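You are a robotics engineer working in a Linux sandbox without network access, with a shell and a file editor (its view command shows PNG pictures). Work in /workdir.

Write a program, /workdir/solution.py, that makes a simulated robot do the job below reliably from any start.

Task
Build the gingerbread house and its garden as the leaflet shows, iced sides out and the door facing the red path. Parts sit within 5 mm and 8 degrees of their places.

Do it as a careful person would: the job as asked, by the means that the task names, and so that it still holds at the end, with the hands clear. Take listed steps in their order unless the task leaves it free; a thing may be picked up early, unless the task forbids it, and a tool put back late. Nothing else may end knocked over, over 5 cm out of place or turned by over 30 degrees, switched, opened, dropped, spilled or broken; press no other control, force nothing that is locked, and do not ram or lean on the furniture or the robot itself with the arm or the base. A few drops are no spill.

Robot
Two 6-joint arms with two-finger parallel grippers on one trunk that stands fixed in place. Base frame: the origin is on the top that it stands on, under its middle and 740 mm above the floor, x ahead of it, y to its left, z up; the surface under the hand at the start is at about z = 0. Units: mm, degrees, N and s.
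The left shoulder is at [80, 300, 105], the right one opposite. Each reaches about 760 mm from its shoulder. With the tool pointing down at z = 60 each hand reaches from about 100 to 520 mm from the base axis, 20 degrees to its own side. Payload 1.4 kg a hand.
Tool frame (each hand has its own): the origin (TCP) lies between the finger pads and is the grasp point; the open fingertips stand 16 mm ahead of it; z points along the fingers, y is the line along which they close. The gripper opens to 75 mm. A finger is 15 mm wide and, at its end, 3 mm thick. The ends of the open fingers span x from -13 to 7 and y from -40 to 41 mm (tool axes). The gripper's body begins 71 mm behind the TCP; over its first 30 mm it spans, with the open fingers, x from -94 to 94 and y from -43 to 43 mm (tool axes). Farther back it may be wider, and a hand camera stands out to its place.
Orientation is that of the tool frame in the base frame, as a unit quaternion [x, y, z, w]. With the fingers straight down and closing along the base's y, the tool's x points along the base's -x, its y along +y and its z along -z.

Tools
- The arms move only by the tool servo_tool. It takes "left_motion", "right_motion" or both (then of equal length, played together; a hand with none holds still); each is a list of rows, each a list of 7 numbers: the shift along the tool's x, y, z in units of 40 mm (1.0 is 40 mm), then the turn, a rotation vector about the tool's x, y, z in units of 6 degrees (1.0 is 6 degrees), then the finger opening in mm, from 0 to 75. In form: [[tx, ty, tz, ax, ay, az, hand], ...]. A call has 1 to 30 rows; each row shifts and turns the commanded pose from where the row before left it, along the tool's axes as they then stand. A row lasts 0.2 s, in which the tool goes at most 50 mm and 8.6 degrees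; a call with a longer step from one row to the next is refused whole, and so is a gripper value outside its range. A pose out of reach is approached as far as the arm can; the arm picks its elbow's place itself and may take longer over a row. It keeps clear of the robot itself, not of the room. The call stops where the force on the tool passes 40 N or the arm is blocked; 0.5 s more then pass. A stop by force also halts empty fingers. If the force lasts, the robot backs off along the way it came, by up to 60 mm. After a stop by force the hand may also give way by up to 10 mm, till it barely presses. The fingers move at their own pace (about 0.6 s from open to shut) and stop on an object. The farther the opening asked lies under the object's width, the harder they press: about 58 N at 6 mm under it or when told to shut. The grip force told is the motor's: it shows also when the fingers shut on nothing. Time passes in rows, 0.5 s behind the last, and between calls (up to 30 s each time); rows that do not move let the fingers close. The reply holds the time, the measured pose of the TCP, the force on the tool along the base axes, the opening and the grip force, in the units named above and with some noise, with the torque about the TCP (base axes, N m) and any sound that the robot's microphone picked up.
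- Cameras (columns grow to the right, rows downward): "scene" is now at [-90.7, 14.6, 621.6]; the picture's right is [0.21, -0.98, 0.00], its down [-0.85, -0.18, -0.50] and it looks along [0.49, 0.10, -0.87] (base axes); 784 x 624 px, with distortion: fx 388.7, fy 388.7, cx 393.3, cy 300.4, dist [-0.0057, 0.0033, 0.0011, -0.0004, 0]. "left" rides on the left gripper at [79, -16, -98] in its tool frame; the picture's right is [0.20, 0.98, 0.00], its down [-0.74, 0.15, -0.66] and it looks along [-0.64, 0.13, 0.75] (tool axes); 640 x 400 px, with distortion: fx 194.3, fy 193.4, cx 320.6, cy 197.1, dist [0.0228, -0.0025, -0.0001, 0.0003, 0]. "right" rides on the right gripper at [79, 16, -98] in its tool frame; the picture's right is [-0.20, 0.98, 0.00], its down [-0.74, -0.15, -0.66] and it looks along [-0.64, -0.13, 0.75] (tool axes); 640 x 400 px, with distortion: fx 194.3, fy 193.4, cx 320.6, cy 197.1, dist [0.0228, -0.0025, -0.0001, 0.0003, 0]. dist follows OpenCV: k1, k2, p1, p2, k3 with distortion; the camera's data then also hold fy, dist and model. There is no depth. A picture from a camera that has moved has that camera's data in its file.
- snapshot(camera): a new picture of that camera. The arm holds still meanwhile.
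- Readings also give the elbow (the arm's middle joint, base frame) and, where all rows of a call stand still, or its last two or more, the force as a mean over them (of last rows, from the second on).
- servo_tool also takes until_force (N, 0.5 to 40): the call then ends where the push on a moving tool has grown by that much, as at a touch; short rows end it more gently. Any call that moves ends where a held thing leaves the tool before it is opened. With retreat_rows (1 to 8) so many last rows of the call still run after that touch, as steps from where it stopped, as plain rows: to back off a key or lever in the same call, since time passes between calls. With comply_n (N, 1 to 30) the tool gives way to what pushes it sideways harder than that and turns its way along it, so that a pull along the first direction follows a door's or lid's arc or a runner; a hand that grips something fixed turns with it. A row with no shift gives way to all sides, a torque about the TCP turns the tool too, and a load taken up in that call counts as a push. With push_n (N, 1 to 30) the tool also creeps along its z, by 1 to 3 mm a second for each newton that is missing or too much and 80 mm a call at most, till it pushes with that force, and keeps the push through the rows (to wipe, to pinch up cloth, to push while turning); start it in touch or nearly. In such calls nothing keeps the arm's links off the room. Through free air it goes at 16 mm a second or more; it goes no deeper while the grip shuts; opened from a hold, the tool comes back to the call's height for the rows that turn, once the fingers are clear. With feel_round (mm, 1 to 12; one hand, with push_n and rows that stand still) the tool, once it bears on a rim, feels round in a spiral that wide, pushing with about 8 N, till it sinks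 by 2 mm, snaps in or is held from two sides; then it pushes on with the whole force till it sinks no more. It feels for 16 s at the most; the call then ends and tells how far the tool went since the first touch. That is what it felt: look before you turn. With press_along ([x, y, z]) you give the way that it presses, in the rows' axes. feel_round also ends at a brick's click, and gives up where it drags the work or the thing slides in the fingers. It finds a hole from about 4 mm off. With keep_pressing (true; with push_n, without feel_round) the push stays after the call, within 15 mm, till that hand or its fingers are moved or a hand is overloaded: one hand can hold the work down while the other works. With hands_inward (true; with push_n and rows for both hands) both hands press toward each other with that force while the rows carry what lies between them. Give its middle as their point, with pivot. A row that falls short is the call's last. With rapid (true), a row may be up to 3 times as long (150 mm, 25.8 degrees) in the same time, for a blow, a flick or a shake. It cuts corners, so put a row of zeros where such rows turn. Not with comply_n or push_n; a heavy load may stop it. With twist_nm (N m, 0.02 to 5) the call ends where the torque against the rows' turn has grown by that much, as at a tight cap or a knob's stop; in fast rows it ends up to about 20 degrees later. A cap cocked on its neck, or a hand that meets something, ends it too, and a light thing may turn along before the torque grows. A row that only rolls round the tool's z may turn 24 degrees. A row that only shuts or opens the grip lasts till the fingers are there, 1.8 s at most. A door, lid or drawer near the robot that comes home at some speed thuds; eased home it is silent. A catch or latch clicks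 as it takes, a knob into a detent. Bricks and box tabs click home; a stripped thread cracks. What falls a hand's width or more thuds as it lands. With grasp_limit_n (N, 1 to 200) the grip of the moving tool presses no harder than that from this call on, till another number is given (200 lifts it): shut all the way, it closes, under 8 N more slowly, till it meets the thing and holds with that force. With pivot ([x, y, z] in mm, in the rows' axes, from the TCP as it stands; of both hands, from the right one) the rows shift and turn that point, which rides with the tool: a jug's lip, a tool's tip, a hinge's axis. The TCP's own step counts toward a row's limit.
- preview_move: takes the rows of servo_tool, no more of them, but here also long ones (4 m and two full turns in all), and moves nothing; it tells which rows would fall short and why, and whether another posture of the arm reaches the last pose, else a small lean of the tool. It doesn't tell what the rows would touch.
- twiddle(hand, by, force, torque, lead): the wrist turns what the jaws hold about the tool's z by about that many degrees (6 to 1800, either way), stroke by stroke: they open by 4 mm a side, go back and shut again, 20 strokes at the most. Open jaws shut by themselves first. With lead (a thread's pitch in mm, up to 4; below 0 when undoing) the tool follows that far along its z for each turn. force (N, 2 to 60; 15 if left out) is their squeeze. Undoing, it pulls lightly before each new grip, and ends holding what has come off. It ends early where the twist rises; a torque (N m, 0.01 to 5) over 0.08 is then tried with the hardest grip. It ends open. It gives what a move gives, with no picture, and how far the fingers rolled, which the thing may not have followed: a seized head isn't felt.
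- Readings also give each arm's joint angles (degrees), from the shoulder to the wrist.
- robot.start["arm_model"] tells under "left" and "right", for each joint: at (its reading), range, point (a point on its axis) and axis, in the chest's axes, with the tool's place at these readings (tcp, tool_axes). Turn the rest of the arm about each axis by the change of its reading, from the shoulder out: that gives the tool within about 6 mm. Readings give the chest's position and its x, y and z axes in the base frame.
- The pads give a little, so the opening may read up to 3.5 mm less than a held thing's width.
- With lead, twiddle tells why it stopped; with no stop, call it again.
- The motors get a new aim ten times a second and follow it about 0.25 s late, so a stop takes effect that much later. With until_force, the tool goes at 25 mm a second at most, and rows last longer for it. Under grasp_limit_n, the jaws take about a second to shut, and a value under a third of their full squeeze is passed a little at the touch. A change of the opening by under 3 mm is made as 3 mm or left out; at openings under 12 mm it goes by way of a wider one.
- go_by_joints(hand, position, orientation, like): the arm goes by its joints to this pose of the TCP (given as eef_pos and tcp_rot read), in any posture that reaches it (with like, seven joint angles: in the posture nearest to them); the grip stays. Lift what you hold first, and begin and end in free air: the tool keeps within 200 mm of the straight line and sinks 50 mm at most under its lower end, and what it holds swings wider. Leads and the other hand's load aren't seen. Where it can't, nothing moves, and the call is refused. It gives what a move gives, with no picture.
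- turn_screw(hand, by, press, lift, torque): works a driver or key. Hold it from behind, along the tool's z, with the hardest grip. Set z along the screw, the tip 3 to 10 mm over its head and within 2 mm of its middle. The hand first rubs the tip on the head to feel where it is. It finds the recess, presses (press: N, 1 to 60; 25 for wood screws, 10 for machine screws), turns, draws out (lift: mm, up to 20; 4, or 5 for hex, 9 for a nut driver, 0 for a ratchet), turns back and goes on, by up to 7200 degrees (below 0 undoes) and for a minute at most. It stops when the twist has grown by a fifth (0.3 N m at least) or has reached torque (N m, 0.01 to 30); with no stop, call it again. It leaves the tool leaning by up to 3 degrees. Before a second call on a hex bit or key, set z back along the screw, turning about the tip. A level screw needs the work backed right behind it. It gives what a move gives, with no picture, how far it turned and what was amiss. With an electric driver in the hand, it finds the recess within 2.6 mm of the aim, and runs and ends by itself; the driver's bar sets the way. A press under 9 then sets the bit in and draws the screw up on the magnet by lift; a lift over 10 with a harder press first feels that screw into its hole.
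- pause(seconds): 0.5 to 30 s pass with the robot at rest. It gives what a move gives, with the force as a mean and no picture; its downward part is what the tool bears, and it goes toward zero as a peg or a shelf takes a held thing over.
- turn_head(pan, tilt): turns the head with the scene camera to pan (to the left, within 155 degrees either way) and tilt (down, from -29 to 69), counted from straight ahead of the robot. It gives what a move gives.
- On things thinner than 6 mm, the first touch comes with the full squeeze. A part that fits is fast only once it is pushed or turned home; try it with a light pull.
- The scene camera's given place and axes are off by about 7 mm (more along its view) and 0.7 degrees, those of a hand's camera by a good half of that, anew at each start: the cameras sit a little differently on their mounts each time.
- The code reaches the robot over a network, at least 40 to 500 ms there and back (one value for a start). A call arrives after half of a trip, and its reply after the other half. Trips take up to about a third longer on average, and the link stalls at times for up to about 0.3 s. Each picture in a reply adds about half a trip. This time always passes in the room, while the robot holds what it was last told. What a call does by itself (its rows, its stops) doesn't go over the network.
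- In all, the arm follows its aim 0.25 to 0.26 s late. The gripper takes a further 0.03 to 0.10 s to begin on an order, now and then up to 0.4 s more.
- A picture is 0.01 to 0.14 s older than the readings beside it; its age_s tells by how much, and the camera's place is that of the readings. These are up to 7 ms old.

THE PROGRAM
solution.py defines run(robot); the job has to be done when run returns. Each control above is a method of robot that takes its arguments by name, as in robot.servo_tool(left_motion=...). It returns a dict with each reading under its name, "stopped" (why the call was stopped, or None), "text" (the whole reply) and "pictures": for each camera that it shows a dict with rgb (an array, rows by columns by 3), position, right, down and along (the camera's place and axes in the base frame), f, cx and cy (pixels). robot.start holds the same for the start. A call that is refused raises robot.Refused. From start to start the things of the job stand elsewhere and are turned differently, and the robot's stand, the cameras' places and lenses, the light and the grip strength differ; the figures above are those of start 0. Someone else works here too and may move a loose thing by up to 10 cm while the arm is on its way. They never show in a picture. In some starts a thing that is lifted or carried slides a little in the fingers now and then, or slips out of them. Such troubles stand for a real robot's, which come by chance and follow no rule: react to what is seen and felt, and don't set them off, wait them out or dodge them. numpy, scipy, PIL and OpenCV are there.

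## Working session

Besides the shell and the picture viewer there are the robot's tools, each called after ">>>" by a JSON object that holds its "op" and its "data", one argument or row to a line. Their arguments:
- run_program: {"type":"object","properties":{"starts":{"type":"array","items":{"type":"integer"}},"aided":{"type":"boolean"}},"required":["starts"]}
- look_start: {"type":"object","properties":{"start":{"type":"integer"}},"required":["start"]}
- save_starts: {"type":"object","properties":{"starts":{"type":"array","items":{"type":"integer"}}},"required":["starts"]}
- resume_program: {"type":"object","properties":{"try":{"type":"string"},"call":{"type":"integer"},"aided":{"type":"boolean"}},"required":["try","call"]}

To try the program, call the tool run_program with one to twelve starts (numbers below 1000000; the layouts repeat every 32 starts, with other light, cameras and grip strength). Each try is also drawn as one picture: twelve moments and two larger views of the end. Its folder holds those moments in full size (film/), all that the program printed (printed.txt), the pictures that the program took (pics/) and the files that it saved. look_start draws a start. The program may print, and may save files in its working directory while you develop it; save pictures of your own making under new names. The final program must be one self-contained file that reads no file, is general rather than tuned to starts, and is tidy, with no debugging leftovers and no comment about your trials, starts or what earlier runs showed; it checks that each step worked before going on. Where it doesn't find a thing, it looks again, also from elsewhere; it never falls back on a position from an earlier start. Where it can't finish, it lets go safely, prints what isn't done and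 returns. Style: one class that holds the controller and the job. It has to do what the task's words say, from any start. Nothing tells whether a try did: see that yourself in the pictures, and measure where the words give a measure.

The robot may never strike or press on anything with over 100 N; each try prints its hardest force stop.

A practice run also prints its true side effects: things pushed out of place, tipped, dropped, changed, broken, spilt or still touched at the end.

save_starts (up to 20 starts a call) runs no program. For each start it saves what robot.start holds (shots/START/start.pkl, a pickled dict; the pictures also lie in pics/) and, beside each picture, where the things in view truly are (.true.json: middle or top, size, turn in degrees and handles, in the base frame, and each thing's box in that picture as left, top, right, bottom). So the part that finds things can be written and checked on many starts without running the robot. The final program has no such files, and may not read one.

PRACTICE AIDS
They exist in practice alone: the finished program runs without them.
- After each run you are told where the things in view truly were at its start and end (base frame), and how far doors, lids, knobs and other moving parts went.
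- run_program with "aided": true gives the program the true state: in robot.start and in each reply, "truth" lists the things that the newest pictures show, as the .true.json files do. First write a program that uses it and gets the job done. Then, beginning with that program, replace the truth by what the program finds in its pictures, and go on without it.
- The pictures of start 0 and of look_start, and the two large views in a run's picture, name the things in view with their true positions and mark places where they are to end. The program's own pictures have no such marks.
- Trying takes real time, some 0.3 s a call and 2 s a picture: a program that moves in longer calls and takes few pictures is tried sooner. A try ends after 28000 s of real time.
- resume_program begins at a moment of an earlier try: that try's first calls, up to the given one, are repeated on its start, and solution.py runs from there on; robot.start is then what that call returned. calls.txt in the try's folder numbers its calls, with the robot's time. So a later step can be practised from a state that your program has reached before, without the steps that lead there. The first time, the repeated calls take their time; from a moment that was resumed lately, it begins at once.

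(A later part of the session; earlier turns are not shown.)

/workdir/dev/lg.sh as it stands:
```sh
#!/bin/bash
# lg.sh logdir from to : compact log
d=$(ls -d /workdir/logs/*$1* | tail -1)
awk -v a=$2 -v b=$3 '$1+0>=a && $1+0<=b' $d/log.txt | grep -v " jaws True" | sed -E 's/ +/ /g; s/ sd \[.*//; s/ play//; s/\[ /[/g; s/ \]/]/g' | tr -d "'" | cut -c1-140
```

```bash
cd /workdir/dev; ./lg.sh 9468 319 500 | cut -c1-150
```

```text
 319 settle glide right 13 at [183.8 183.6 53.1] lag [0.6 0.7 0.7] F [0. -1.1 -0.6] w 40.1 
319 t616 PUT orange lollipop > table [-0.5 0.8 -1.8 0.3 0.2 1.]
320 t616 MOVE orange lollipop [180.7 206.1 9.1]
 323 travel park right 33 at [211.1 -491.7 229.8] lag [2.6 0.4 0.1] F [3.1 -0.1 3.1] w 40.1 
 325 travel reaches left 21 at [206. 197.5 81.7] lag [1.6 -0.8 1.6] F [2. -1.5 2.6] w 21.2 
 326 found orange lollipop left [181.7 207.4 7.8]
 328 travel reaches left 8 at [223.4 226.6 87.1] lag [1.5 -0.9 -2.5] F [1. -1. -1.] w 21.2 
 329 see left orange lollipop True [n109 q0.79 e37 b0,-1, n113 q0.83 e48 b1,-1] d [3. 0.1 -2.1 3.2 -0.2 2.4]
 331 travel reaches left 10 at [199. 161.7 101.8] lag [0.4 0. -1.8] F [0.7 3. -3.7] w 21.2 
 332 see left orange lollipop True [n109 q0.79 e39 b-0,-1, n107 q0.84 e47 b-0,-0] d [-1.3 1.9 0.2 -1.5 -2.5 -0.3]
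332 t637 plan orange lollipop left cost 15.0 spare 16 0.8s
 334 settle travel left 24 at [188.4 182.3 52.3] lag [2.1 -0.8 0.1] F [-0.6 0.5 -0.6] w 41.1 
 335 see left orange lollipop True [n102 q0.82 e39 b0,-2, n105 q0.86 e47 b0,-2] d [-3.9 0.4 -1.9 -2.4 -2. 3.6]
 336 settle glide left 13 at [184.9 185.2 22.4] lag [0.2 0.8 -0.2] F [-0.3 1. 0.] w 41.1 
 337 see left orange lollipop True [n108 q0.71 e33 b-1,-0, n108 q0.81 e43 b-1,-1] d [-3.1 -1.2 0.5 1.1 -6.3 2.7]
 338 settle glide left 13 at [186.4 183.1 23.] lag [0.8 -0.3 1.] F [-0.7 -0.3 0.3] w 41.1 
 339 grip pick left 1 at [186.7 183.6 23.1] lag [1.1 0.1 1.1] F [-0.6 -0.8 1.] w 21.8 
 340 settle glide left 14 at [185.3 180. 41.] lag [1.4 -0.1 -0.6] F [-0.1 1.5 -0.1] w 21.8 
 341 see left orange lollipop True [n95 q0.71 e28 b-0,-0,0, n98 q0.68 e27 b-0,-0,0] d [0.1 -0. 0.4 1.1 6.9 0.8]
 344 settle travel left 33 at [424.4 265.4 98.7] lag [-1.1 -1.5 -0.5] F [-0.7 0.1 0.5] w 21.8 
 345 see left board True [n51 q0.87 e23 b1,-0, n53 q0.89 e25 b1,-0] d [0.5 -0.2 -0.4 -0. -0. -0.]
 345 see left orange lollipop True [n96 q0.82 e39 b0,-1,1, n96 q0.83 e41 b0,-0,1] d [0. -0. -0.1 -0.2 0.3 0.2]
 346 settle glide left 11 at [425.6 266.5 83.7] lag [-0.9 -0.3 -0.4] F [-0.4 0.5 -0.3] w 21.8 
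 348 travel reaches right 22 at [359. 110.8 151.] lag [-1.3 -4.5 -1.2] F [-3.1 -3.8 -1.2] w 40.1 
 349 see left board True [n71 q0.89 e34 b0,-0, n67 q0.89 e33 b0,-0] d [0.1 -1. 0.2 -0.2 0. -0.1]
 349 see left orange lollipop True [n97 q0.73 e31 b0,-1,1, n99 q0.58 e14 b-1,0,1] d [0. -0. -0. 0.1 0.3 -0.9]
 350 see right board True [n272 q0.75 e95 b-1,0, n272 q0.76 e99 b-1,0] d [-2.5 -0.3 0.4 0. 0.1 0.2]
 350 see right orange lollipop False [n47 q0.47 e2 b-0,-0,0, n47 q0.48 e4 b0,0,0] d [0. 0. 0. 0. -0. 0.]
 351 settle glide left 9 at [426.3 266.9 83.5] lag [-0.4 0.6 -0.5] F [0.1 0.4 -0.6] w 21.8 
 352 see left board True [n70 q0.87 e32 b0,-0, n71 q0.86 e32 b0,-0] d [0.1 -0.2 -0. -0. 0. 0.]
 352 see left orange lollipop True [n99 q0.72 e31 b0,-1,1, n95 q0.74 e31 b1,-1,1] d [0.1 -0. -0. 0.1 0.2 -0.9]
 353 see right board True [n266 q0.77 e98 b-1,0, n266 q0.77 e98 b-1,0] d [0. -0. 0.1 0. -0. 0.]
 353 see right orange lollipop False [n48 q0.50 e3 b-0,-0,0, n47 q0.47 e2 b-1,-0,-0] d [0. 0. 0. 0. 0. -0.]
 354 settle glide left 9 at [425.2 265.7 84.2] lag [-1.3 -0.6 0.2] F [-1.5 -1. -0.9] w 21.8 
 355 see left board True [n70 q0.87 e33 b0,-0, n70 q0.87 e33 b0,-0] d [-0.1 -0.2 -0. -0. 0. 0.]
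 355 see left orange lollipop True [n99 q0.75 e34 b0,-1,1, n98 q0.59 e16 b-1,-0,1] d [0.1 -0. -0. 0.1 0.2 -0.7]
 356 see right board True [n268 q0.75 e94 b-0,0, n269 q0.75 e95 b-0,0] d [-0.1 -0. -0. 0. 0. 0.]
 356 see right orange lollipop False [n48 q0.48 e2 b-1,-0,0, n45 q0.47 e3 b-0,-0,-0] d [-0. 0. 0. 0. -0. 0.]
 356 height [15.6] of 11 [1. -0.3 15.6 0.1 0.3 -0.9]
 357 press_home insert left 5 at [426.1 265.7 79.7] lag [0.7 -0.2 6.5] F [-3. -1.3 1.4] w 21.8 
 358 settle glide left 10 at [429.4 264.7 79.3] lag [4. -1.1 7.2] F [-1.9 -0.5 -0.5] w 21.6 
 359 see left board True [n71 q0.86 e33 b0,-0, n70 q0.86 e32 b0,-0] d [0.2 -0.2 -0.3 0. 0.1 0.]
 359 see left orange lollipop True [n94 q0.70 e27 b1,-1,1, n98 q0.74 e32 b1,-1,1] d [-0. 0.1 0.1 -0.6 0.1 -0.6]
 360 see right board True [n270 q0.74 e93 b-0,0, n271 q0.75 e94 b-0,-0] d [0.2 -0.2 -0.1 -0. -0. 0.]
 360 see right orange lollipop True [n45 q0.53 e3 b-1,-1,0, n44 q0.51 e4 b-0,0,0] d [-0.4 0.1 -0.3 2. 4.4 -1.3]
 360 height [11.6] of 11 [5. 0. 11.5 1.5 3. -2.3]
 361 settle glide left 11 at [424. 265.2 81.1] lag [-0.8 -0.3 -1.9] F [-0.5 0.3 -0.8] w 21.6 
 362 see left board True [n70 q0.84 e30 b0,0, n71 q0.85 e31 b0,0] d [-0. -0.5 0.6 -0.1 0. -0.]
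 362 see left orange lollipop True [n95 q0.73 e30 b1,-1,1, n94 q0.76 e33 b1,-0,1] d [-0. 0.1 0.1 -0.6 -0.6 0.2]
 363 see right board True [n267 q0.74 e92 b-0,-0, n267 q0.74 e92 b-0,-0] d [0.1 0.1 -0. 0. -0. 0.]
 363 see right orange lollipop False [n45 q0.48 e3 b-0,-0,0, n42 q0.55 e6 b-1,0,0] d [0. 0. 0. 0. -0. 0.]
 364 settle glide left 9 at [426.2 265.9 83.] lag [-0.1 0.1 -0.2] F [-0.9 0.2 -1.7] w 21.6 
 365 see left board True [n68 q0.87 e32 b0,-0, n67 q0.88 e32 b0,-0] d [-0.1 0. -0.2 -0. 0. -0.]
 365 see left orange lollipop True [n94 q0.72 e29 b1,-1,1, n96 q0.77 e35 b1,-1,1] d [0.1 0. 0. -0. 0.3 0.]
 366 see right board True [n269 q0.75 e93 b-0,0, n269 q0.75 e94 b-0,0] d [-0. -0. 0. -0. 0. -0.]
 366 see right orange lollipop False [n44 q0.47 e3 b0,0,0, n45 q0.49 e4 b1,1,0] d [0. 0. 0. 0. 0. -0.]
 367 settle glide left 9 at [426.3 265.5 83.5] lag [0.1 -0.3 0.4] F [0.9 0.2 -1.3] w 21.6 
 368 see left board True [n65 q0.89 e31 b0,0, n67 q0.90 e33 b0,0] d [0.2 0.2 0.1 0. -0. 0.1]
 368 see left orange lollipop True [n93 q0.73 e30 b1,-1,1, n91 q0.76 e32 b1,-1,1] d [0.1 0. -0. -0.1 -0.1 -0.1]
 369 see right board True [n269 q0.76 e97 b-0,-0, n269 q0.76 e96 b-0,-0] d [-0.1 0. -0. -0. 0. 0.]
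 369 see right orange lollipop False [n45 q0.50 e4 b0,1,0, n44 q0.51 e5 b-0,0,-0] d [0. 0. -0. 0. -0. -0.]
 370 settle glide left 9 at [426.1 265.6 82.9] lag [-0. -0.2 -0.2] F [-1.5 -0.1 -1.7] w 21.6 
 371 see left board True [n68 q0.88 e33 b0,-0, n68 q0.88 e33 b0,-0] d [-0. -0.1 -0. -0. 0. -0.]
 371 see left orange lollipop True [n94 q0.72 e29 b1,-1,1, n92 q0.76 e32 b1,-1,1] d [0.1 -0. 0. -0. 0. -0.2]
 372 see right board True [n271 q0.76 e96 b-0,-0, n271 q0.75 e96 b-0,-0] d [-0.2 0. -0.1 -0. 0. -0.]
 372 see right orange lollipop False [n47 q0.50 e4 b-0,0,0, n42 q0.54 e6 b0,0,0] d [0. 0. 0. -0. -0. 0.]
 373 settle glide left 9 at [425.5 265.6 83.4] lag [-0.5 -0.2 0.3] F [-0.9 0.8 -0.6] w 21.6 
 373 height [16.2] of 11 [0.7 0.1 16.2 0.1 0.1 0.1]
 374 press_home insert left 5 at [426.2 265.4 78.7] lag [1. -0.2 7.] F [-3.6 -0.9 3.3] w 21.6 
 375 settle glide left 10 at [429. 265.4 78.7] lag [3.9 -0.1 7.3] F [0.3 -0.4 1.8] w 21.4 
 376 see left board True [n70 q0.87 e33 b0,-0, n70 q0.87 e33 b0,-0] d [-0. 0.2 -0.4 0. 0.1 0.]
 376 see left orange lollipop True [n95 q0.75 e32 b1,-1,1, n97 q0.76 e34 b1,-0,1] d [0.2 -0.1 0.1 -0.4 0.5 -0.]
 377 see right board True [n270 q0.75 e95 b-0,0, n270 q0.76 e96 b-0,-0] d [0. -0.1 -0.1 -0. 0. -0.1]
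 377 see right orange lollipop False [n43 q0.52 e3 b-1,-1,0, n43 q0.49 e3 b-1,0,0] d [0. -0. -0. -0. -0. 0.]
 377 height [11.7] of 11 [5.5 0.1 11.7 -0.4 -1.1 -0.4]
 378 settle glide left 11 at [425.9 266.7 83.6] lag [1.2 1.1 0.7] F [0.3 -0.3 -0.7] w 21.4 
 379 see left board True [n68 q0.85 e30 b0,0, n68 q0.85 e30 b0,0] d [0.3 -0.3 0.6 -0.1 -0.1 0.1]
 379 see left orange lollipop True [n94 q0.72 e29 b1,-1,1, n94 q0.76 e33 b1,-0,1] d [0.1 -0. -0. 0. 0.2 0.]
 380 see right board True [n272 q0.75 e96 b-0,-0, n272 q0.75 e95 b-0,-0] d [0. 0. 0. 0. 0. -0.1]
 380 see right orange lollipop False [n41 q0.45 e0 b-0,1,0, n44 q0.45 e2 b0,0,0] d [0. 0. 0. 0. 0. -0.]
 381 settle glide left 9 at [425.4 265.7 82.7] lag [-0.3 -0.2 -0.2] F [-0.9 -0.2 0.7] w 21.4 
 382 see left board True [n70 q0.87 e33 b0,-0, n70 q0.87 e33 b0,0] d [-0. -0.2 0.1 -0. 0. -0.]
 382 see left orange lollipop True [n92 q0.70 e27 b1,-0,1, n99 q0.75 e33 b1,-0,1] d [0.1 -0. -0. 0.4 0.9 -0.3]
 383 see right board True [n270 q0.75 e94 b-0,-0, n270 q0.75 e94 b-0,-0] d [0.1 -0. 0. 0. -0. -0.]
 383 see right orange lollipop False [n41 q0.47 e1 b-0,0,0, n43 q0.45 e2 b0,0,0] d [0. -0. 0. 0. -0. -0.]
 383 height [15.6] of 11 [1.8 0.5 15.6 0.4 0.9 -0.3]
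 384 press_home insert left 5 at [426.6 266.1 78.4] lag [1.6 0.3 6.5] F [-2.8 0.1 2.1] w 21.4 
 385 settle glide left 10 at [429.1 265. 78.2] lag [4.4 -0.5 7.1] F [-0.4 0.1 0.9] w 21.4 
 386 see left board True [n71 q0.85 e32 b0,-0, n71 q0.86 e32 b0,-0] d [-0.1 -0.2 -0.3 0. 0.1 -0.]
 386 see left orange lollipop True [n94 q0.74 e31 b1,-0,1, n98 q0.42 e1 b-1,-0,-0] d [-0.1 0.1 0.2 -0.1 1.2 0.3]
 387 see right board True [n273 q0.75 e96 b-0,0, n273 q0.75 e97 b-0,-0] d [0.3 -0.1 0. -0. -0. -0.]
 387 see right orange lollipop True [n41 q0.53 e3 b-1,0,0, n42 q0.49 e4 b0,0,0] d [-0.9 0.4 -0.2 1.5 3.8 -0.8]
 387 height [11.7] of 11 [5. 1.4 11.6 1.7 3.2 -0.7]
 388 settle glide left 11 at [424.7 265.7 81.7] lag [-0.1 0.8 -0.1] F [-3.7 -2.5 -0.8] w 21.4 
 389 see left board True [n71 q0.83 e30 b0,0, n69 q0.83 e29 b0,0] d [0.2 -0.2 0.7 -0. -0.1 0.1]
 389 see left orange lollipop True [n98 q0.76 e35 b0,-1,1, n96 q0.77 e34 b1,-1,1] d [0.3 -0.2 -0.1 0.2 0.6 -0.7]
 390 see right board True [n269 q0.76 e96 b-0,0, n269 q0.75 e95 b-0,0] d [0.1 -0.1 0. 0. -0. -0.1]
 390 see right orange lollipop False [n46 q0.51 e5 b-0,-1,0, n39 q0.59 e7 b1,1,0] d [0. 0. 0. 0. 0. -0.]
 391 settle glide left 9 at [428. 264.6 81.7] lag [0.5 -0.4 -0.2] F [-0.4 0.7 -0.5] w 21.4 
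 392 see left board True [n68 q0.82 e29 b0,0, n68 q0.82 e29 b0,0] d [-0.1 -0.1 0.1 -0. 0. -0.]
 392 see left orange lollipop True [n98 q0.73 e32 b0,-1,1, n94 q0.73 e30 b1,-1,1] d [0.1 -0.1 0. -0.1 -0.4 -1.]
 393 see right board True [n272 q0.74 e94 b-0,-0, n272 q0.75 e94 b-0,-0] d [0.1 0. -0. 0. -0. -0.]
 393 see right orange lollipop False [n39 q0.40 e-1 b0,0,0, n43 q0.47 e3 b1,1,0] d [-0. -0. -0. -0. 0. -0.]
 394 settle glide left 9 at [427.1 264.6 81.] lag [-0.2 -0.3 -1.] F [0.4 -0.1 -0.9] w 21.4 
 395 see left board True [n69 q0.85 e31 b0,-0, n69 q0.86 e32 b0,0] d [-0.1 -0.3 0.1 -0. 0. -0.]
 395 see left orange lollipop True [n101 q0.77 e37 b0,-1,1, n97 q0.76 e34 b1,-1,1] d [0.1 -0. -0. -0. -0.1 -0.4]
 396 see right board True [n272 q0.75 e95 b-0,-0, n272 q0.75 e95 b-0,0] d [0. 0. 0. 0. -0. 0.]
 396 see right orange lollipop False [n42 q0.49 e3 b0,0,0, n42 q0.53 e5 b1,1,0] d [0. 0. 0. 0. 0. -0.]
 397 settle glide left 9 at [427.3 265.2 82.] lag [0.2 0.4 0.1] F [-1.1 0. -0.6] w 21.4 
 398 see left board True [n68 q0.83 e29 b-0,0, n68 q0.82 e28 b-0,-0] d [-0.1 0.5 -0.4 0. 0.1 0.1]
 398 see left orange lollipop True [n97 q0.75 e33 b1,-1,1, n97 q0.75 e33 b1,-1,1] d [0.1 -0. 0. 0.1 0.2 -0.2]
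 399 see right board True [n272 q0.76 e97 b-0,0, n272 q0.76 e98 b-0,-0] d [0. -0.1 -0. -0. 0. -0.]
 399 see right orange lollipop False [n41 q0.44 e1 b0,0,0, n40 q0.47 e3 b0,0,0] d [0. 0. 0. -0. -0. 0.]
 400 settle glide left 9 at [427.5 264.4 82.9] lag [0.5 -0.6 1.1] F [1.6 0. -0.4] w 21.4 
 400 height [17.1] of 11 [3.6 0. 17.1 0.1 -0.2 -0.1]
 401 press_home insert left 5 at [428.2 264.4 77.6] lag [1.7 -0.2 7.6] F [-2.3 0.9 2.6] w 21.4 
 402 settle glide left 10 at [429.8 263.9 77.4] lag [3.7 -0.9 7.3] F [-0.1 0.4 0.7] w 21.2 
 403 see left board True [n70 q0.81 e29 b-0,0, n69 q0.81 e28 b-0,0] d [-0.1 0.1 -0.1 0. 0. -0.]
 403 see left orange lollipop True [n99 q0.73 e32 b1,-1,1, n96 q0.78 e35 b1,-1,1] d [0.2 -0.1 0.1 -0.9 -0.2 0.1]
 404 see right board True [n273 q0.75 e96 b-1,0, n273 q0.75 e96 b-1,0] d [-0. -0. 0. 0. 0. -0.]
 404 see right orange lollipop False [n40 q0.48 e0 b-0,-0,0, n40 q0.50 e4 b-1,-0,0] d [-0. -0. 0. 0. 0. -0.]
 404 height [11.5] of 11 [7.2 -0.1 11.4 -0.6 -1.7 -0.4]
 405 settle glide left 11 at [423.4 264.9 81.4] lag [-0.5 -0.4 -0.5] F [0.6 0.4 -0.1] w 21.2 
 406 dismiss insert right 22 at [213. -493.2 230.2] lag [4.4 -0.9 0.5] F [3. -2. 3.2] w 40.1 
 407 see left board True [n70 q0.84 e30 b-0,0, n70 q0.83 e30 b-0,0] d [-0.1 -0.4 0.5 -0. -0. -0.]
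 407 see left orange lollipop True [n98 q0.70 e28 b1,-1,1, n93 q0.74 e31 b2,-1,1] d [0. 0. 0.1 0. 0.2 0.1]
 408 settle glide left 9 at [423.1 265.2 81.9] lag [-0.1 -0.7 0.2] F [0.8 -0.3 0.7] w 21.2 
 410 travel reaches right 21 at [365.9 92.2 139.1] lag [-0.6 -4.6 0.1] F [-3.3 -2.7 -0.7] w 40.1 
 411 see left board True [n70 q0.83 e30 b0,0, n69 q0.83 e29 b0,0] d [0.1 0.2 -0.1 0. -0. 0.1]
 411 see left orange lollipop True [n97 q0.70 e28 b1,-0,1, n94 q0.74 e31 b1,-0,1] d [0. 0. 0. 0.1 0.5 0.2]
 412 see right board True [n196 q0.84 e87 b-0,0, n196 q0.85 e87 b-1,-0] d [-1.9 -0.1 -0.1 -0. 0.1 0.2]
 412 see right orange lollipop True [n38 q0.72 e11 b0,0,0, n38 q0.69 e11 b0,1,0] d [-1.5 0.6 -0. -0.8 -2.3 -0.8]
 413 settle glide left 10 at [423.9 265.1 82.1] lag [0. 0.1 -0.3] F [1.2 1.2 1.3] w 21.2 
 414 see left board True [n69 q0.84 e31 b0,-0, n69 q0.84 e31 b0,-0] d [-0.2 -0.1 -0.2 0. 0.1 -0.]
 414 see left orange lollipop True [n98 q0.70 e29 b1,-1,1, n94 q0.72 e29 b1,-1,1] d [0. -0. 0. 0. 0. -0.6]
 415 see right board True [n195 q0.85 e87 b-1,0, n195 q0.84 e87 b-1,0] d [-0.1 0. 0. 0. 0. -0.]
 415 see right orange lollipop True [n37 q0.73 e12 b-0,1,0, n37 q0.67 e10 b-0,1,0] d [-0.3 0.1 -0. -0. -0. 0.3]
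 416 settle glide left 9 at [424.2 265.1 82.3] lag [0.2 0.4 0.] F [-0.4 -0.3 -0.3] w 21.2 
 417 see left board True [n70 q0.86 e32 b0,0, n70 q0.87 e32 b0,0] d [0.3 0.2 0.3 0. -0. 0.1]
 417 see left orange lollipop True [n98 q0.71 e29 b1,-1,1, n95 q0.71 e29 b1,-1,1] d [0. 0. 0. -0. 0. -0.3]
 418 see right board True [n193 q0.85 e87 b-1,-0, n193 q0.85 e87 b-1,-0] d [-0. -0.1 -0. -0. 0. -0.]
 418 see right orange lollipop True [n37 q0.76 e13 b-0,0,0, n36 q0.74 e12 b-0,1,0] d [-0.3 0.1 -0.2 -0.1 -0.1 -0.3]
 419 settle glide left 9 at [425. 264.1 83.3] lag [0.9 -0.5 1.] F [0.5 -1.2 -0.4] w 21.2 
 419 height [17.] of 11 [0.4 0.2 17. 0.2 -0.2 -0.2]
 420 press_home insert left 5 at [424.3 264.5 74.4] lag [0.7 0.3 3.8] F [-0.9 -0.5 0.7] w 21.2 
 421 settle glide left 10 at [423. 264.7 70.2] lag [0.2 0.3 -0.7] F [1.9 -0.3 -0.2] w 21.2 
 422 see left board True [n69 q0.85 e31 b0,0, n67 q0.87 e31 b-0,0] d [-0. 0.6 0.2 -0. 0. 0.1]
 422 see left orange lollipop True [n85 q0.74 e28 b1,-1,1, n87 q0.74 e29 b1,-0,1] d [0. 0. 0.2 0.1 -0. -0.1]
 423 see right board True [n190 q0.85 e84 b-1,-0, n190 q0.85 e85 b-1,0] d [0.2 0.1 0.1 0. 0. -0.]
 423 see right orange lollipop True [n24 q0.74 e8 b-0,0,0, n29 q0.61 e5 b1,1,0] d [-0. -0. -0. -0.2 -0.6 0.]
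 423 height [3.3] of 11 [-0.7 -0.3 3.3 0. -0.7 -0.1]
 424 settle glide left 11 at [424.6 263.1 65.8] lag [-0.1 -1. 0.5] F [-0.5 0.6 1.9] w 21.2 
 425 see left board True [n68 q0.86 e31 b-0,-0, n70 q0.85 e32 b-0,0] d [-0.3 -0.3 -0. -0. 0. -0.1]
 425 see left orange lollipop True [n81 q0.71 e24 b1,-1,1, n83 q0.74 e27 b1,-0,1] d [0. -0. -0. 0. 0.1 -0.2]
 426 see right board True [n192 q0.84 e84 b-1,-0, n192 q0.84 e84 b-1,-0] d [0. 0. 0. 0. 0. 0.]
 426 see right orange lollipop True [n23 q0.71 e7 b-0,-0,0, n20 q0.72 e6 b-1,-0,0] d [-0.1 0.1 0.1 -0. -0.1 0.2]
 426 height [-0.6] of 11 [1.2 -0.2 -0.6 -0.1 -0.1 -0.]
 426 height [-0.6] of 11 [1.2 -0.2 -0.6 -0.1 -0.1 -0.]
 427 dismiss insert right 21 at [213.5 -493.4 230.4] lag [5.1 -1. 0.7] F [1.4 -0.4 1.3] w 40.1 
 427 release orange lollipop orange lollipop err [0.3 -0.4 -0.4 -0.2 -0.1 0.]
 428 grip release left 1 at [424.8 264. 66.] lag [-0.1 -0.5 0.5] F [-0.8 0.6 0.8] w 29.2 
 429 grip release left 1 at [425.3 263.8 66.4] lag [0.3 -0.7 1.] F [0. 0.2 0.5] w 40.3 
 430 settle glide left 14 at [425.7 265.3 102.9] lag [0.8 0.7 0.1] F [-0.4 -0.2 0.3] w 40.3 
 431 see left board True [n35 q0.84 e15 b-1,0, n34 q0.86 e15 b-1,0] d [0.3 0.3 0.2 0.1 -0.1 0.]
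 431 see left orange lollipop True [n88 q0.76 e31 b1,-0, n89 q0.75 e31 b0,0] d [-1.3 -2.6 -1.6 2.7 -1.2 1.1]
431 t794 PUT orange lollipop > orange lollipop [-1.2 -2.5 -1.4 2.7 -1.3 1.1]
432 t794 MOVE red lollipop [574.4 -153.9 9.8]
 434 travel park left 15 at [213.7 476.8 217.7] lag [2.8 -1.1 -4.3] F [0.2 0.2 -0.7] w 40.3 
 436 travel reaches right 17 at [589.1 -174.5 94.6] lag [-2.3 -3.1 3.9] F [-10.5 -1.6 -2.5] w 40.1 
 437 found red lollipop right [576.6 -153. 4.7]
 439 travel reaches right 13 at [545.8 -168.4 95.4] lag [0.5 -0.3 -5.9] F [4.7 2.3 1.4] w 40.1 
 440 see right red lollipop True [n103 q0.85 e45 b0,-2, n76 q0.90 e37 b1,-1] d [-0.2 -2.9 0.3 -0.2 1. 0.3]
 442 travel reaches right 23 at [541.8 -154.3 91.3] lag [-1.5 1.6 2.1] F [-6.9 -0.3 -2.] w 40.1 
 443 see right red lollipop True [n105 q0.82 e43 b-0,-1, n105 q0.82 e44 b-0,-0] d [0.4 -0.4 1. 0. -0.1 0.4]
443 t814 plan red lollipop right cost 44.1 spare 8 48.4s
 446 settle travel right 32 at [591.9 -154.4 50.6] lag [-0.6 0.3 -1.2] F [-2.9 -1.5 -0.9] w 34.2 
 447 see right red lollipop True [n106 q0.77 e38 b-1,-0, n103 q0.86 e47 b-0,-1] d [-1.4 2.7 1.3 -0.9 -0.5 0.9]
447 t844 TROUBLE the right arm cannot reach that far
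448 t844 MOVE red lollipop [576. -155.5 9.3]
 450 travel reaches right 29 at [549. -146. 89.9] lag [1. 1.5 -5.1] F [6.7 1.5 0.5] w 34.2 
 451 see right red lollipop True [n112 q0.87 e52 b0,-1, n112 q0.86 e52 b0,-1] d [-0.6 0.5 0.6 0.9 0.7 -0.3]
451 t852 plan red lollipop right cost 43.1 spare 8 45.1s
 454 settle travel right 36 at [593.7 -154.7 53.2] lag [0.6 0.1 0.9] F [3.3 0.5 0.8] w 34.2 
 455 see right red lollipop True [n106 q0.85 e47 b-0,-1, n107 q0.86 e49 b0,-1] d [-1. 0.5 -0.5 -0.1 -0.1 0.1]
 456 settle glide right 15 at [593.2 -153.9 22.8] lag [0.4 1.2 1.6] F [8.4 2.8 2.5] w 34.2 
 457 see right red lollipop True [n102 q0.84 e44 b0,-1, n102 q0.83 e44 b-0,-0] d [-0.3 0.6 0.7 -0.1 0.1 0.4]
 458 settle glide right 9 at [593.8 -154.3 22.6] lag [0.4 0.9 0.9] F [-2.1 -1.2 1.] w 34.2 
 459 grip pick right 1 at [593.8 -154.5 22.1] lag [0.4 0.7 0.5] F [-5.1 -2.2 0.] w 21.9 
459 t895 TROUBLE the right arm cannot reach that far
 460 see right red lollipop True [n96 q0.79 e37 b0,-1,1, n93 q0.80 e37 b-1,0,1] d [0.3 -0. -0.1 3. 1.1 -2.5]
 463 settle travel right 54 at [132.4 -104.3 39.5] lag [-0.5 -0.5 -1.4] F [-0.2 0.9 -1.2] w 21.9 
 464 see right red lollipop True [n98 q0.69 e28 b-0,-1,1, n94 q0.77 e35 b-1,-0,1] d [-0.3 0.3 -0.3 0.4 0.6 -1.1]
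 465 settle glide right 10 at [132.8 -103.8 26.] lag [0.3 -0.4 0.2] F [1. -0.9 0.2] w 21.9 
 466 see right red lollipop True [n97 q0.63 e21 b-0,-1,1, n96 q0.64 e21 b-2,0,1] d [-0.1 0.1 -0.1 0.1 0.1 -0.5]
 467 settle glide right 9 at [132.4 -103.5 25.8] lag [0. -0.2 0.1] F [-0.1 -1.3 -0.2] w 21.9 
 468 see right red lollipop True [n97 q0.63 e22 b-1,-1,1, n97 q0.63 e21 b-2,1,1] d [-0.1 0.1 -0.1 0.3 0.2 -0.8]
 469 settle glide right 12 at [132.2 -103.2 20.2] lag [-0.1 -0.1 0.5] F [0.9 -0.7 -0.3] w 21.9 
 470 see right red lollipop True [n92 q0.69 e26 b-1,-1,1, n89 q0.71 e27 b-1,-0,0] d [-0. -0. 0. 0.1 0.1 -0.5]
 470 height [-0.2] of 0 [0.3 -1. -0.8 0.1 0.3 -0.6]
 470 release red lollipop table err [0.3 -1. -0.8 0.1 0.3 -0.6]
 471 grip release right 1 at [132.7 -103.3 20.2] lag [0.4 -0.2 0.4] F [0. -0.1 0.1] w 28.9 
 472 grip release right 1 at [132.1 -103.1 20.2] lag [-0.2 -0. 0.4] F [0.5 -0.2 0.5] w 32.0 
 473 settle glide right 13 at [132.4 -102.9 52.5] lag [0.1 0.2 0.1] F [-0.8 -0.1 -0.6] w 32.0 
473 t923 PUT red lollipop > table [0.3 -1. -0.8 0.1 0.3 -0.6]
474 t923 MOVE red lollipop [147.5 -92.8 8.5]
 476 travel reaches right 16 at [182.3 -78.5 89.1] lag [0.6 1.1 3.1] F [0.1 0.5 3.1] w 32.0 
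 477 found red lollipop right [149.3 -92.3 7.]
 479 travel reaches right 13 at [158.1 -135.3 83.2] lag [-1.2 -0.7 -0.8] F [-0.7 -0.8 0.3] w 32.0 
 480 see right red lollipop True [n99 q0.93 e46 b0,-1, n94 q0.93 e49 b0,-1] d [-2.9 1.9 0.8 -2.1 -3.4 -0.8]
 482 travel reaches right 10 at [186.7 -103.9 78.9] lag [0.1 0.6 1.1] F [0.9 2.3 1.6] w 32.0 
 483 see right red lollipop True [n110 q0.94 e56 b1,-2, n109 q0.95 e58 b1,-1] d [0.4 -1.6 0.2 0.2 -0.2 0.3]
483 t937 plan red lollipop left cost 10.9 spare 16 2.1s
 485 travel park right 18 at [209.9 -490. 226.9] lag [0.9 2.5 -3.4] F [-0.2 1.6 -2.] w 32.0 
 488 settle travel left 41 at [123.8 -97.2 51.7] lag [-1.3 0.9 -0.8] F [0.3 2. -0.7] w 40.3 
 489 see left red lollipop True [n96 q0.93 e48 b0,-2, n97 q0.95 e52 b-0,-1] d [-1.5 1.8 -1.8 0.7 0.2 0.3]
 490 settle glide left 13 at [124.4 -96.8 20.1] lag [-0.9 0.2 1.1] F [-0.3 0.9 0.3] w 40.3 
 491 see left red lollipop True [n106 q0.91 e53 b0,-2, n105 q0.94 e55 b-0,-1] d [-1. 0.1 -0.4 0.3 0.1 1.]
 492 settle glide left 9 at [124.9 -96.7 21.3] lag [0. 0.6 2.2] F [0. 1.5 0.9] w 40.3 
 493 grip pick left 1 at [124.3 -97.1 21.1] lag [-0.6 0.2 2.] F [-1.2 -0.8 2.] w 21.2 
 494 settle glide left 14 at [124.2 -95.9 35.3] lag [-0.7 0.7 -3.7] F [-0.1 -0.9 -0.7] w 21.2 
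 495 see left red lollipop True [n99 q0.86 e43 b1,-0,1, n95 q0.86 e43 b1,-0,1] d [0.7 -0. 1.5 0.2 -0.4 -2.2]
496 t964 HEMMED left 19
497 t964 HEMMED left 18
 500 settle travel left 54 at [375.3 276.3 98.7] lag [0.1 -0.7 1.6] F [-1.7 -0.5 0.1] w 21.2 
```

```bash
cd /workdir/src; cat 4_parts.py 5_filter.py
```

```text
# ---------------------------------------------------------------- the parts: how they are held, lie and fit

FLIPS = spin("z", [0, 180])
SPINS = spin("z", np.arange(0, 360, 15))
END_OVER_END = spin("x", 180)
GRIP_FORCE = 15.0
HOLE_DEPTH = 11.0
CAMERA_SIGHT = np.array([-0.6, 0, 0.8])  # from a hand's camera to its fingertips
# Offsets in a part's x and y that are tried in turn till it goes in.
NUDGES = [(0, 0), (0, 0), (0, 0), (2, 0), (-2, 0), (0, 1.6), (0, -1.6), (4, 0), (-4, 0)]
NUDGES_ROUND = [(0, 0), (0, 0), (0, 0), *arc(0, 0, 1.8, 0, 300, 6)[[0, 3, 1, 4, 2, 5]], (0, 0)]
NUDGES_ACROSS = [(0, y) for y in (0, 0, -1.2, 1.2, 0, -0.6, 0.6, -2.4, 2.4, -1.8, 1.8)]


def grasps(spot, turns, depth, width, pinch, cost=0.0):
    """Tool poses in the part's frame. The pads meet the part at the spot, that far along the tool's z, and bring
    the pinch points (given from the spot) into the middle between them."""
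    return [Record(pose=shift(*spot) @ turn @ flip @ POINT_DOWN @ shift(1, 0, -depth), width=width, cost=cost,
                   pinch=np.add(spot, pinch)) for turn in turns for flip in FLIPS]


def tilts(low, high, step=10):
    return spin("y", np.arange(low, high + 1, step))


def kind(form, holds, turns, rests, tint, patch, mark=(0, 0, 0), feet=((0, 0, 0),), **more):
    """Turns leave the part looking the same. Rests are its poses on a flat top, below the mark, which is the middle
    of a patch (mm2) of that tint. Its seat bears it at the feet, and may be a tight fit, with more leeway along some
    of the part's axes. The wobble is by how many degrees the part may turn any way in the jaws."""
    def fits(grasp):
        balls = carried(grasp.pose, hand_balls(1, grasp.width + 3))
        return (surface_distance(SHAPES[form], balls[:, :3]) > balls[:, 3]).all()
    fields = dict(grasps=list(filter(fits, holds)), turns=turns, rests=rests, tint=tint, patch=patch, wobble=0.0,
                  mark=np.array(mark, float), feet=np.array(feet, float), tight=False, leeway=1.0, nudges=NUDGES)
    return Record(**{**fields, **more})


def plate_kind(form, heights, tint, patch, edgewise=()):
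    """Is taken by its faces at these heights, or by its edges at some (height, width)."""
    faces, edges = [(10, 0, 0), (-10, 0, 0), (0, 0, 10)], [(0, 0, -6), (0, 0, 6)]
    holds = [grasp for rank, z in enumerate(heights) for grasp in
             grasps((0, 0, z), tilts(-60, 60, 5), 10.5 if form == "upper tree" else 8, 6, faces, rank / 2)]
    holds += [grasp for z, width in edgewise
              for grasp in grasps((0, 0, z), spin("z", 90) @ tilts(-60, 60, 5), 9, width, edges, 3)]
    middle = 0.55 * SHAPES[form].low[2] + 0.45 * SHAPES[form].high[2]
    rests = shift(0, 0, 3) @ spin("x", [90, -90]) @ shift(0, 0, -middle)
    return kind(form, holds, FLIPS[:1] if "wall" in form or "gable" in form else FLIPS, rests, tint, patch, (0, 0, middle))


def lollipop_kind(colour):
    holds = [grasp for slant in (0, 20, -20, 40, -40, 55, -55) for depth, cost in ((7.5, 0), (11, 2.5)) for grasp in
             grasps((0, 0, 0), spin("x", slant) @ tilts(0, 130), depth, 2 * BALL, [(0, 0, 0)], cost + abs(slant) / 20)]
    for grasp in holds:  # The ball should not hide the stick.
        grasp.cost += 3 * (-grasp.pose[2, :3] @ CAMERA_SIGHT > 0.9)
    return kind(colour + " lollipop", holds, SPINS, [shift(0, 0, BALL) @ spin("y", 80.2)], colour, 480,
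                feet=[(0, 0, HOLE_DEPTH - LOLLIPOP_TIP)], wobble=4.0, tight=True, nudges=NUDGES_ROUND)


def gumdrop_kind(colour):
    axis = [(0, 0, -5), (0, 0, 5)]
    holds = [grasp for z, depth, cost in ((3, 9, 0), (3, 11, 0.3), (5, 11.5, 0.8), (5, 13, 2))
             for grasp in grasps((0, 0, z), tilts(0, 130), depth, 18, axis, cost)]
    holds += grasps((0, 0, 0), [UPRIGHT], 11, 2 * GUMDROP_HALF, [(0, 0, 0)], 3)
    rests = [shift(0, 0, GUMDROP_HALF), shift(0, 0, 9) @ spin("y", 90)]
    return kind(colour + " gumdrop", holds, SPINS, rests, colour, 380, wobble=1.0)


def roof_kind():
    holds = [grasp for tilt, depth in ((0, 9), (15, 10), (-15, 10), (30, 11), (-30, 11))
             for grasp in grasps((0, 0, 11), SPINS[:12] @ spin("y", tilt), depth, 22, [(0, 0, -6), (0, 0, 6)], abs(tilt) / 30)]
    return kind("roof", holds, FLIPS, [shift(0, 0, 6)], "pink", 560, (0, 0, 10), [(0, 59.5, 0), (0, -59.5, 0)],
                wobble=1.5, tight=True, leeway=np.array([3.0, 1, 1]), nudges=NUDGES_ACROSS)


def stick_kind():
    holds = grasps((0, 0, 0), tilts(45, 135, 5), 12.5, 12, [(0, 0, -8), (0, 0, 8)])
    turns = np.concatenate([SPINS, END_OVER_END @ SPINS])
    return kind("candy stick", holds, turns, [shift(0, 0, 6) @ spin("y", 90)], "red", 100, feet=[(0, 0, 50), (0, 0, -50)])


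KINDS = {
    "wall": plate_kind("wall", (44,), "ginger", 6000),
    "back gable": plate_kind("back gable", (90, 76, 62), "ginger", 9000),
    "front gable": plate_kind("front gable", (90, 76, 62), "ginger", 8000),
    "lower tree": plate_kind("lower tree", (32, 44), "green", 2000),
    "upper tree": plate_kind("upper tree", (69,), "green", 2000),
    "fence": plate_kind("fence", (19,), "ginger", 1400, [(17, 48)]),
    "man": plate_kind("man", (30, 42), "ginger", 1400, [(44.5, 18.4), (28, 40)]),
    "roof": roof_kind(),
    "candy stick": stick_kind(),
    **{colour + " lollipop": lollipop_kind(colour) for colour in LOLLIPOP_HOLES},
    **{colour + " gumdrop": gumdrop_kind(colour) for colour in GUMDROP_HOLES},
}
LOOSE = ["roof", "roof", "red lollipop", "orange lollipop", "yellow gumdrop"]


def station(parent, pose, depth=0.0, way=UP, aside=(0, 0, 0), **more):
    """A place for a part. It comes out along the way, is free after that depth, and then also moves aside. The place
    needs other seats to be filled; with an anchor, it shifts with that point of their parts."""
    fields = dict(parent=parent, pose=pose, depth=depth, way=np.asarray(way, float), aside=np.asarray(aside, float),
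                  needs=[], anchor=None, toll=0.0, part=None)
    return Record(**{**fields, **more})


def leaflet_seats(board):
    """The parts' places on the board, in the leaflet's order."""
    seats = {}

    def add(name, form, pose, depth=TAB, **more):
        seats[name] = station(board, pose, depth, name=name, form=form, **more)

    for hand, side in SIDES.items():
        add(hand + " wall", "wall", shift(WALL_X, side * WALL_Y, 0) @ spin("z", 90 + 90 * side))
    for name, x, side in zip(("back gable", "front gable"), GABLE_X, (1, -1)):
        add(name, name, shift(x, 0, 0) @ spin("z", 90 * side), aside=(0.6 * side, 0, 0))
    for colour, (x, y) in LOLLIPOP_HOLES.items():
        add(colour + " lollipop", colour + " lollipop", shift(x, y, LOLLIPOP_TIP - HOLE_DEPTH), HOLE_DEPTH)
    for colour, (x, y) in GUMDROP_HOLES.items():
        add(colour + " gumdrop", colour + " gumdrop", shift(x, y, GUMDROP_HALF - HOLE_DEPTH), HOLE_DEPTH)
    gables = [seats["back gable"], seats["front gable"]]
    for hand, side in SIDES.items():
        slope = shift(WALL_X, 0, RIDGE) @ spin("x", -45 * side)
        add(hand + " roof panel", "roof", slope @ shift(0, side * PEG_FROM_RIDGE, 6) @ spin("z", 90), PEG,
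            way=slope[:3, 2], needs=gables)
    add("candy stick", "candy stick", shift(WALL_X, 0, RIDGE + 8.5) @ spin("y", 90), 0,
        needs=[seats[hand + " roof panel"] for hand in SIDES], anchor=0 * UP)
    for hand, side in SIDES.items():
        add(hand + " lower tree half", "lower tree", shift(TREE_X, side * TREE_Y, 0) @ spin("z", 90))
    for hand, side in SIDES.items():
        add(hand + " upper tree half", "upper tree", shift(TREE_X, side * TREE_Y, 0), 58,
            needs=[seats[hand + " lower tree half"]], anchor=45 * UP)
    for hand, side in SIDES.items():  # The fences go in leaning a little, so that the hand clears the roof.
        add(hand + " fence", "fence", shift(FRONT_X - 0.4, side * FENCE_Y, 0) @ spin("y", -3.5) @ spin("z", 90))
    add("gingerbread man", "man", shift(FRONT_X, 0, 0) @ spin("z", 90))
    return list(seats.values())


# Whose empty seats a part may stand in while it is taken anew; by default those of its own form.
LODGINGS = {"wall": ("wall", "back gable", "front gable"), "back gable": ("front gable",)}


# ---------------------------------------------------------------- the controller and the job

# An arm's errors, per joint: offset, sag per N m, change over the range, play; then the twist of its foot.
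JOINT_PLAY = np.array([0.16, 0.07, 0.07, 0.12, 0.2, 0.15])
ARM_SPREAD = np.diag(np.r_[np.r_[[1, 1, 1.2, 2.8, 1.8, 3.3], [0.01, 0.08, 0.15, 0.6, 1.5, 2], [0.3] * 6, JOINT_PLAY] ** 2,
                           np.diag(spread(1.5, 0.2))])
USUAL_ERRORS = np.r_[np.zeros(6), [0, 0.05, 0.08, 0.25, 0.5, 0], np.zeros(18)]
JOINT_MIDDLE = np.array([0.0, 25, 75, 60, 0, 0])
FIT_FLOOR = spread(0.12, 0.15)
ON_TABLE = spread((1, 1, 0.02), (0.01, 0.01, 0.4))
IN_SLOT = spread((0.8, 0.7, 0.3), (1.5, 0.4, 0.9))
IN_JAWS = spread((1, 0.1, 1), (0.2, 1.6, 0.2))
LOOSE_IN_SEAT = spread((1, 1, 3), (5, 5, 2))
ASTRAY = spread(3, 5)
SEEN_WELL = 0.52
SIZE_DOUBT = {"board": 0.0005, "jaws": 0.0, "lollipop": 0.025, "gumdrop": 0.025, "stick": 0.015}
PAD_GIVE = 0.8
ROW_UNITS = np.r_[[40.0] * 3, [6 * DEGREE] * 3]
DITHER = np.array([0.95, 1.8, -2.2, 1.7, 1.5, 1.3])
ROOMY, SNUG = 16.0, 8.0  # by how much the jaws open wider than the part
HOVER, POISE = 20.0, 5.0  # heights over a seat's mouth at which a part arrives and is lined up
LEAST_ROOM, LEAST_GAP = 1.8, -1.5
SHOULDER, SHOULDER_LAG = np.eye(6)[1], 0.6
PARK = np.array([50.0, -20, 100, 70, 0, 0])


class Trouble(Exception):
    """A step did not work out as it should."""


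class Hemmed(Trouble):
    """An arm has no clear way to its goal, and has not moved."""


class Builder:
    def __init__(self, robot):
        self.robot = robot
        self.random = np.random.default_rng(0)
        self.covariance = np.zeros((0, 0))
        self.frames, self.things, self.parts, self.arms = [], [], [], {}
        for hand, side in SIDES.items():
            joints = read_joints(hand, robot.start)
            arm = self.add_frame(hand, None, ARM_SPREAD, side=side, errors=USUAL_ERRORS.copy(), joints=joints,
                                 command=joints, opening=75.0, width=75.0, held=None, span=None, parked=False, trust=0.0,
                                 way_back=None, witness=False)
            arm.camera = self.add_frame(hand, arm, spread((3, 3.5, 4.5), 0.45), CAMERA_MOUNTS[hand], white=None)
            arm.jaws = self.add_frame("jaws", arm, spread(0.25, 0.4), slack=None)
            self.arms[hand] = arm
        self.head = self.add_frame("head", None, spread(1e-3, 1e-3))
        self.scene = self.add_frame("scene", self.head, spread((5, 5, 9), 0.7), white=None)
        self.board = self.add_thing("board", slack=9 * ON_TABLE)
        self.trays = {name: self.add_thing("tray", slack=9 * ON_TABLE) for name in STOCK}
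        self.tops = [self.board, *self.trays.values()]
        self.seats = leaflet_seats(self.board)
        self.surroundings, self.gaze, self.slots = [], None, []
        for name, tray in self.trays.items():
            for form, pose in STOCK[name]:
                part = self.add_part(form)
                part.station, part.slack = station(tray, pose, TAB, form=form, part=part), 4 * IN_SLOT
                self.slots.append(part.station)
                self.reset(part, tray, pose, 2 * IN_SLOT)
        for form in LOOSE:
            self.add_part(form)

    # ------------------------------------------------------------ what is where

    def add_frame(self, name, parent, covariance, pose=np.eye(4), errors=None, **more):
        """Adds an arm, a camera or a thing to the filter; its error is a twist in its own frame."""
        start = len(self.covariance)
        frame = Record(name=name, parent=parent, pose=pose, errors=errors, at=slice(start, start + len(covariance)), **more)
        self.covariance = np.pad(self.covariance, (0, len(covariance)))
        self.frames.append(frame)
        self.loosen(frame, covariance)
        return frame

    def add_thing(self, form, slack):
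        """Slack is how far the thing may have slid when it is not quite where it was."""
        thing = self.add_frame(form, None, slack, shape=SHAPES[form], slack=slack, found=False)
        self.things.append(thing)
        return thing

    def add_part(self, form):
        part = self.add_thing(form, slack=ASTRAY)
        vars(part).update(kind=KINDS[form], station=None, looks=0, setbacks=0, berth=0.0, ghost=False, spare=ROOMY)
        self.parts.append(part)
        return part

    def loosen(self, frame, covariance):
        self.covariance[frame.at, frame.at] += covariance

    def reset(self, frame, parent, pose, covariance):
        """Forgets a thing's pose and takes this one, relative to the parent."""
        frame.parent, frame.pose = parent, pose
        self.covariance[frame.at] = self.covariance[:, frame.at] = 0
        self.loosen(frame, covariance)

    def remap(self, frame, mapping):
        self.covariance[frame.at] = mapping @ self.covariance
        self.covariance[:, frame.at] = self.covariance @ mapping.T

    def attach(self, frame, parent, turn=np.eye(4)):
        """Lets a thing move with another parent from now on; a turn of its symmetry may rename its axes."""
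        world = self.where(frame) @ turn
        self.remap(frame, adjoint(inverse(world)) @ (self.twists(frame) - self.twists(parent)))
        frame.parent, frame.pose = parent, inverse(self.where(parent)) @ world

    def error_basis(self, arm, joints):
        terms = (np.ones(6), gravity_torques(arm.side, joints), (joints - JOINT_MIDDLE) / 50, np.ones(6))
        return np.hstack([np.diag(term) for term in terms])

    def joint_error(self, arm, joints):
        return self.error_basis(arm, joints) @ arm.errors[:24]

    def arm_pose(self, arm, joints):
        return from_twist(arm.errors[24:]) @ tool_pose(arm.side, joints + self.joint_error(arm, joints))

    def aim(self, arm, pose):
        """The joint readings at which the tool truly has this pose."""
        joints = solve_joints(arm.side, inverse(from_twist(arm.errors[24:])) @ pose)
        return joints - self.joint_error(arm, joints - self.joint_error(arm, joints))

    def where(self, frame):
        if frame is None:
            return np.eye(4)
        if frame.errors is None:
            return self.where(frame.parent) @ frame.pose
        return self.arm_pose(frame, frame.joints)

    def twists(self, frame):
        """How each of the filter's errors moves the frame, as twists in the base frame."""
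        if frame is None:
            return np.zeros((6, len(self.covariance)))
        matrix = self.twists(frame.parent)
        if frame.errors is None:
            matrix[:, frame.at] = adjoint(self.where(frame))
        else:
            by_joint = joint_twists(frame.side, frame.joints) @ self.error_basis(frame, frame.joints)
            matrix[:, frame.at] = np.hstack([by_joint, np.eye(6)])
        return matrix

    def relative_errors(self, frame, reference):
        """How each of the filter's errors moves the frame against the reference, in the frame's axes."""
        return adjoint(inverse(self.where(frame))) @ (self.twists(frame) - self.twists(reference))

    def doubt(self, frame, reference):
        mapping = self.relative_errors(frame, reference)
        return mapping @ self.covariance @ mapping.T + 1e-12 * np.eye(6)

    def correct(self, frame, reference, twist, information):
        """Takes in that the frame is best estimated as off by this twist, with that much new information."""
        shared = self.covariance @ self.relative_errors(frame, reference).T
        prior = self.doubt(frame, reference)
        change = shared @ np.linalg.solve(prior, twist)
        self.covariance -= shared @ np.linalg.solve(np.eye(6) + information @ prior, information) @ shared.T
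        self.covariance = (self.covariance + self.covariance.T) / 2
        for other in self.frames:
            if other.errors is None:
                other.pose = other.pose @ from_twist(change[other.at])
            else:
                other.errors = other.errors + change[other.at]

    def constrain(self, frame, reference, slopes, errors, deviation):
        """Takes in that these errors, which change with the frame's twist by the slopes, are about zero."""
        information = slopes.T @ slopes / deviation ** 2
        total = np.linalg.inv(self.doubt(frame, reference)) + information
        self.correct(frame, reference, np.linalg.solve(total, -slopes.T @ errors / deviation ** 2), information)

    def track_arm(self, arm, joints):
        """Takes new joint readings; the play of the joints is known less the farther they have moved."""
        kept = np.exp(-np.abs(joints - arm.joints).max() / 12)
        play = slice(arm.at.start + 18, arm.at.start + 24)
        self.covariance[play] *= kept
        self.covariance[:, play] *= kept
        self.covariance[play, play] += np.diag((1 - kept ** 2) * JOINT_PLAY ** 2)
        arm.errors[18:24] *= kept
        arm.joints = joints

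    def known(self):
        return [thing for thing in self.things if thing.found]

    def middle(self, thing):
        return apply(self.where(thing), (thing.shape.low + thing.shape.high) / 2)[0]

    def ground(self, points):
        """The height of the table, board or tray under each point."""
        heights = np.zeros(points.shape[:-1])
        for top in self.tops:
            pose = self.where(top)
            over = (np.abs(apply(inverse(pose), points)[..., :2]) < top.shape.high[:2]).all(-1)
            heights[over] = pose[2, 3]
        return heights

    # ------------------------------------------------------------ seeing

    def take_view(self, camera):
        picture = self.robot.snapshot(camera=camera.name)["pictures"][camera.name]
        view = make_view(picture, camera)
        if camera is self.scene:
            self.head.pose = picture_pose(picture)
        else:
            arm = camera.parent
            self.track_arm(arm, solve_joints(arm.side, picture_pose(picture) @ inverse(CAMERA_MOUNTS[arm.name])))
            arm.jaws.shape = jaw_shape(arm.width)
            self.observe(view, arm.jaws)
        return view

    def arm_balls(self, arm):
        hand = carried(self.where(arm), hand_balls(arm.side, arm.width))
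        return np.vstack([hand, link_balls(arm.side, arm.joints)])

    def obstruction(self, view, thing):
        """A test for which points (base frame) are hidden by the robot or by things other than this one."""
        eye = self.where(view.camera)[:3, 3]
        balls = np.vstack([POLE_BALLS] + [self.arm_balls(arm) for arm in self.arms.values() if arm.jaws is not thing])
        balls = balls[length(balls[:, :3] - eye) > balls[:, 3] + 45]
        others = [(other.shape, inverse(self.where(other))) for other in self.known() if other is not thing]

        def hidden(points):
            blocked = behind_balls(eye, points, balls)
            for form, local in others:
                blocked |= blocks_sight(form, (local @ np.r_[eye, 1])[:3], apply(local, points), -0.3)
            return blocked | (points[:, 2] < -2)
        return hidden

    def edges_in_sight(self, view, thing):
        """A function from the thing's pose in the camera's frame to those of its edge samples that show. A held
        thing is narrower along the jaws' way."""
        camera, hidden, form = self.where(view.camera), self.obstruction(view, thing), thing.shape
        for arm in self.arms.values():
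            if arm.held is thing:
                squeeze = np.diag([1, min(1, (arm.width + PAD_GIVE) / arm.span), 1, 1])
                form = shape((form.solids, form.edges), frame=inverse(thing.pose) @ squeeze @ thing.pose)

        def visible(pose):
            edges = facing_edges(view, pose, form.edges, 400)
            edges = edges[~blocks_sight(form, inverse(pose)[:3, 3], edges["point"], 0.6)]
            return edges[~hidden(apply(camera @ pose, edges["point"]))]
        return visible

    def fit(self, view, thing, slack=0.0):
        """Fits the thing's edges to the picture, within what is known of its pose; changes nothing."""
        root = np.linalg.cholesky(self.doubt(thing, view.camera) + slack)
        pose = inverse(self.where(view.camera)) @ self.where(thing)
        strains = [SIZE_DOUBT.get(thing.name.split()[-1], 0.005) * np.eye(3)]
        if any(arm.held is thing for arm in self.arms.values()):
            strains.append(0.015 * np.outer(thing.pose[1, :3], thing.pose[1, :3]))
        if thing.name == "roof" and pose[2, 3] < 150:
            view = halved(view)
        result = fit_edges(view, pose, root, self.edges_in_sight(view, thing), np.array(strains), self.random)
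        if result:
            result.slack = slack
        return result

    def accept(self, view, thing, result):
        self.loosen(thing, result.slack)
        information = result.information @ np.linalg.inv(np.eye(6) + FIT_FLOOR @ result.information)
        self.correct(thing, view.camera, result.twist, information)
        if thing is self.board and view.camera.white is None:
            snow = np.c_[self.random.uniform(-100, 100, (400, 2)), np.zeros(400)]
            snow = apply(inverse(self.where(view.camera)) @ self.where(thing), snow)
            colours = sample(view.image, project(view, snow[in_picture(view, snow)])[None])[0]
            view.camera.white = np.median(colours[colours[:, 2] >= np.percentile(colours[:, 2], 70)], 0)

    def observe(self, view, thing):
        """Updates the thing from the picture. True if it was seen, False if it is missing, None if out of sight."""
        result = self.fit(view, thing)
        if result is None:
            return None
        slid = thing.slack is not None and self.fit(view, thing, thing.slack)
        if slid and slid.evidence > result.evidence + 3 + 0.04 * len(result.edges):
            result = slid
        if result.quality > SEEN_WELL:
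            self.accept(view, thing, result)
        return bool(result.quality > SEEN_WELL)

    def look(self, camera, *things):
        """Takes a picture and updates the things from it in turn; tells what was seen of the last."""
        view = self.take_view(camera)
        return [self.observe(view, thing) for thing in things if thing and thing.found][-1]
```

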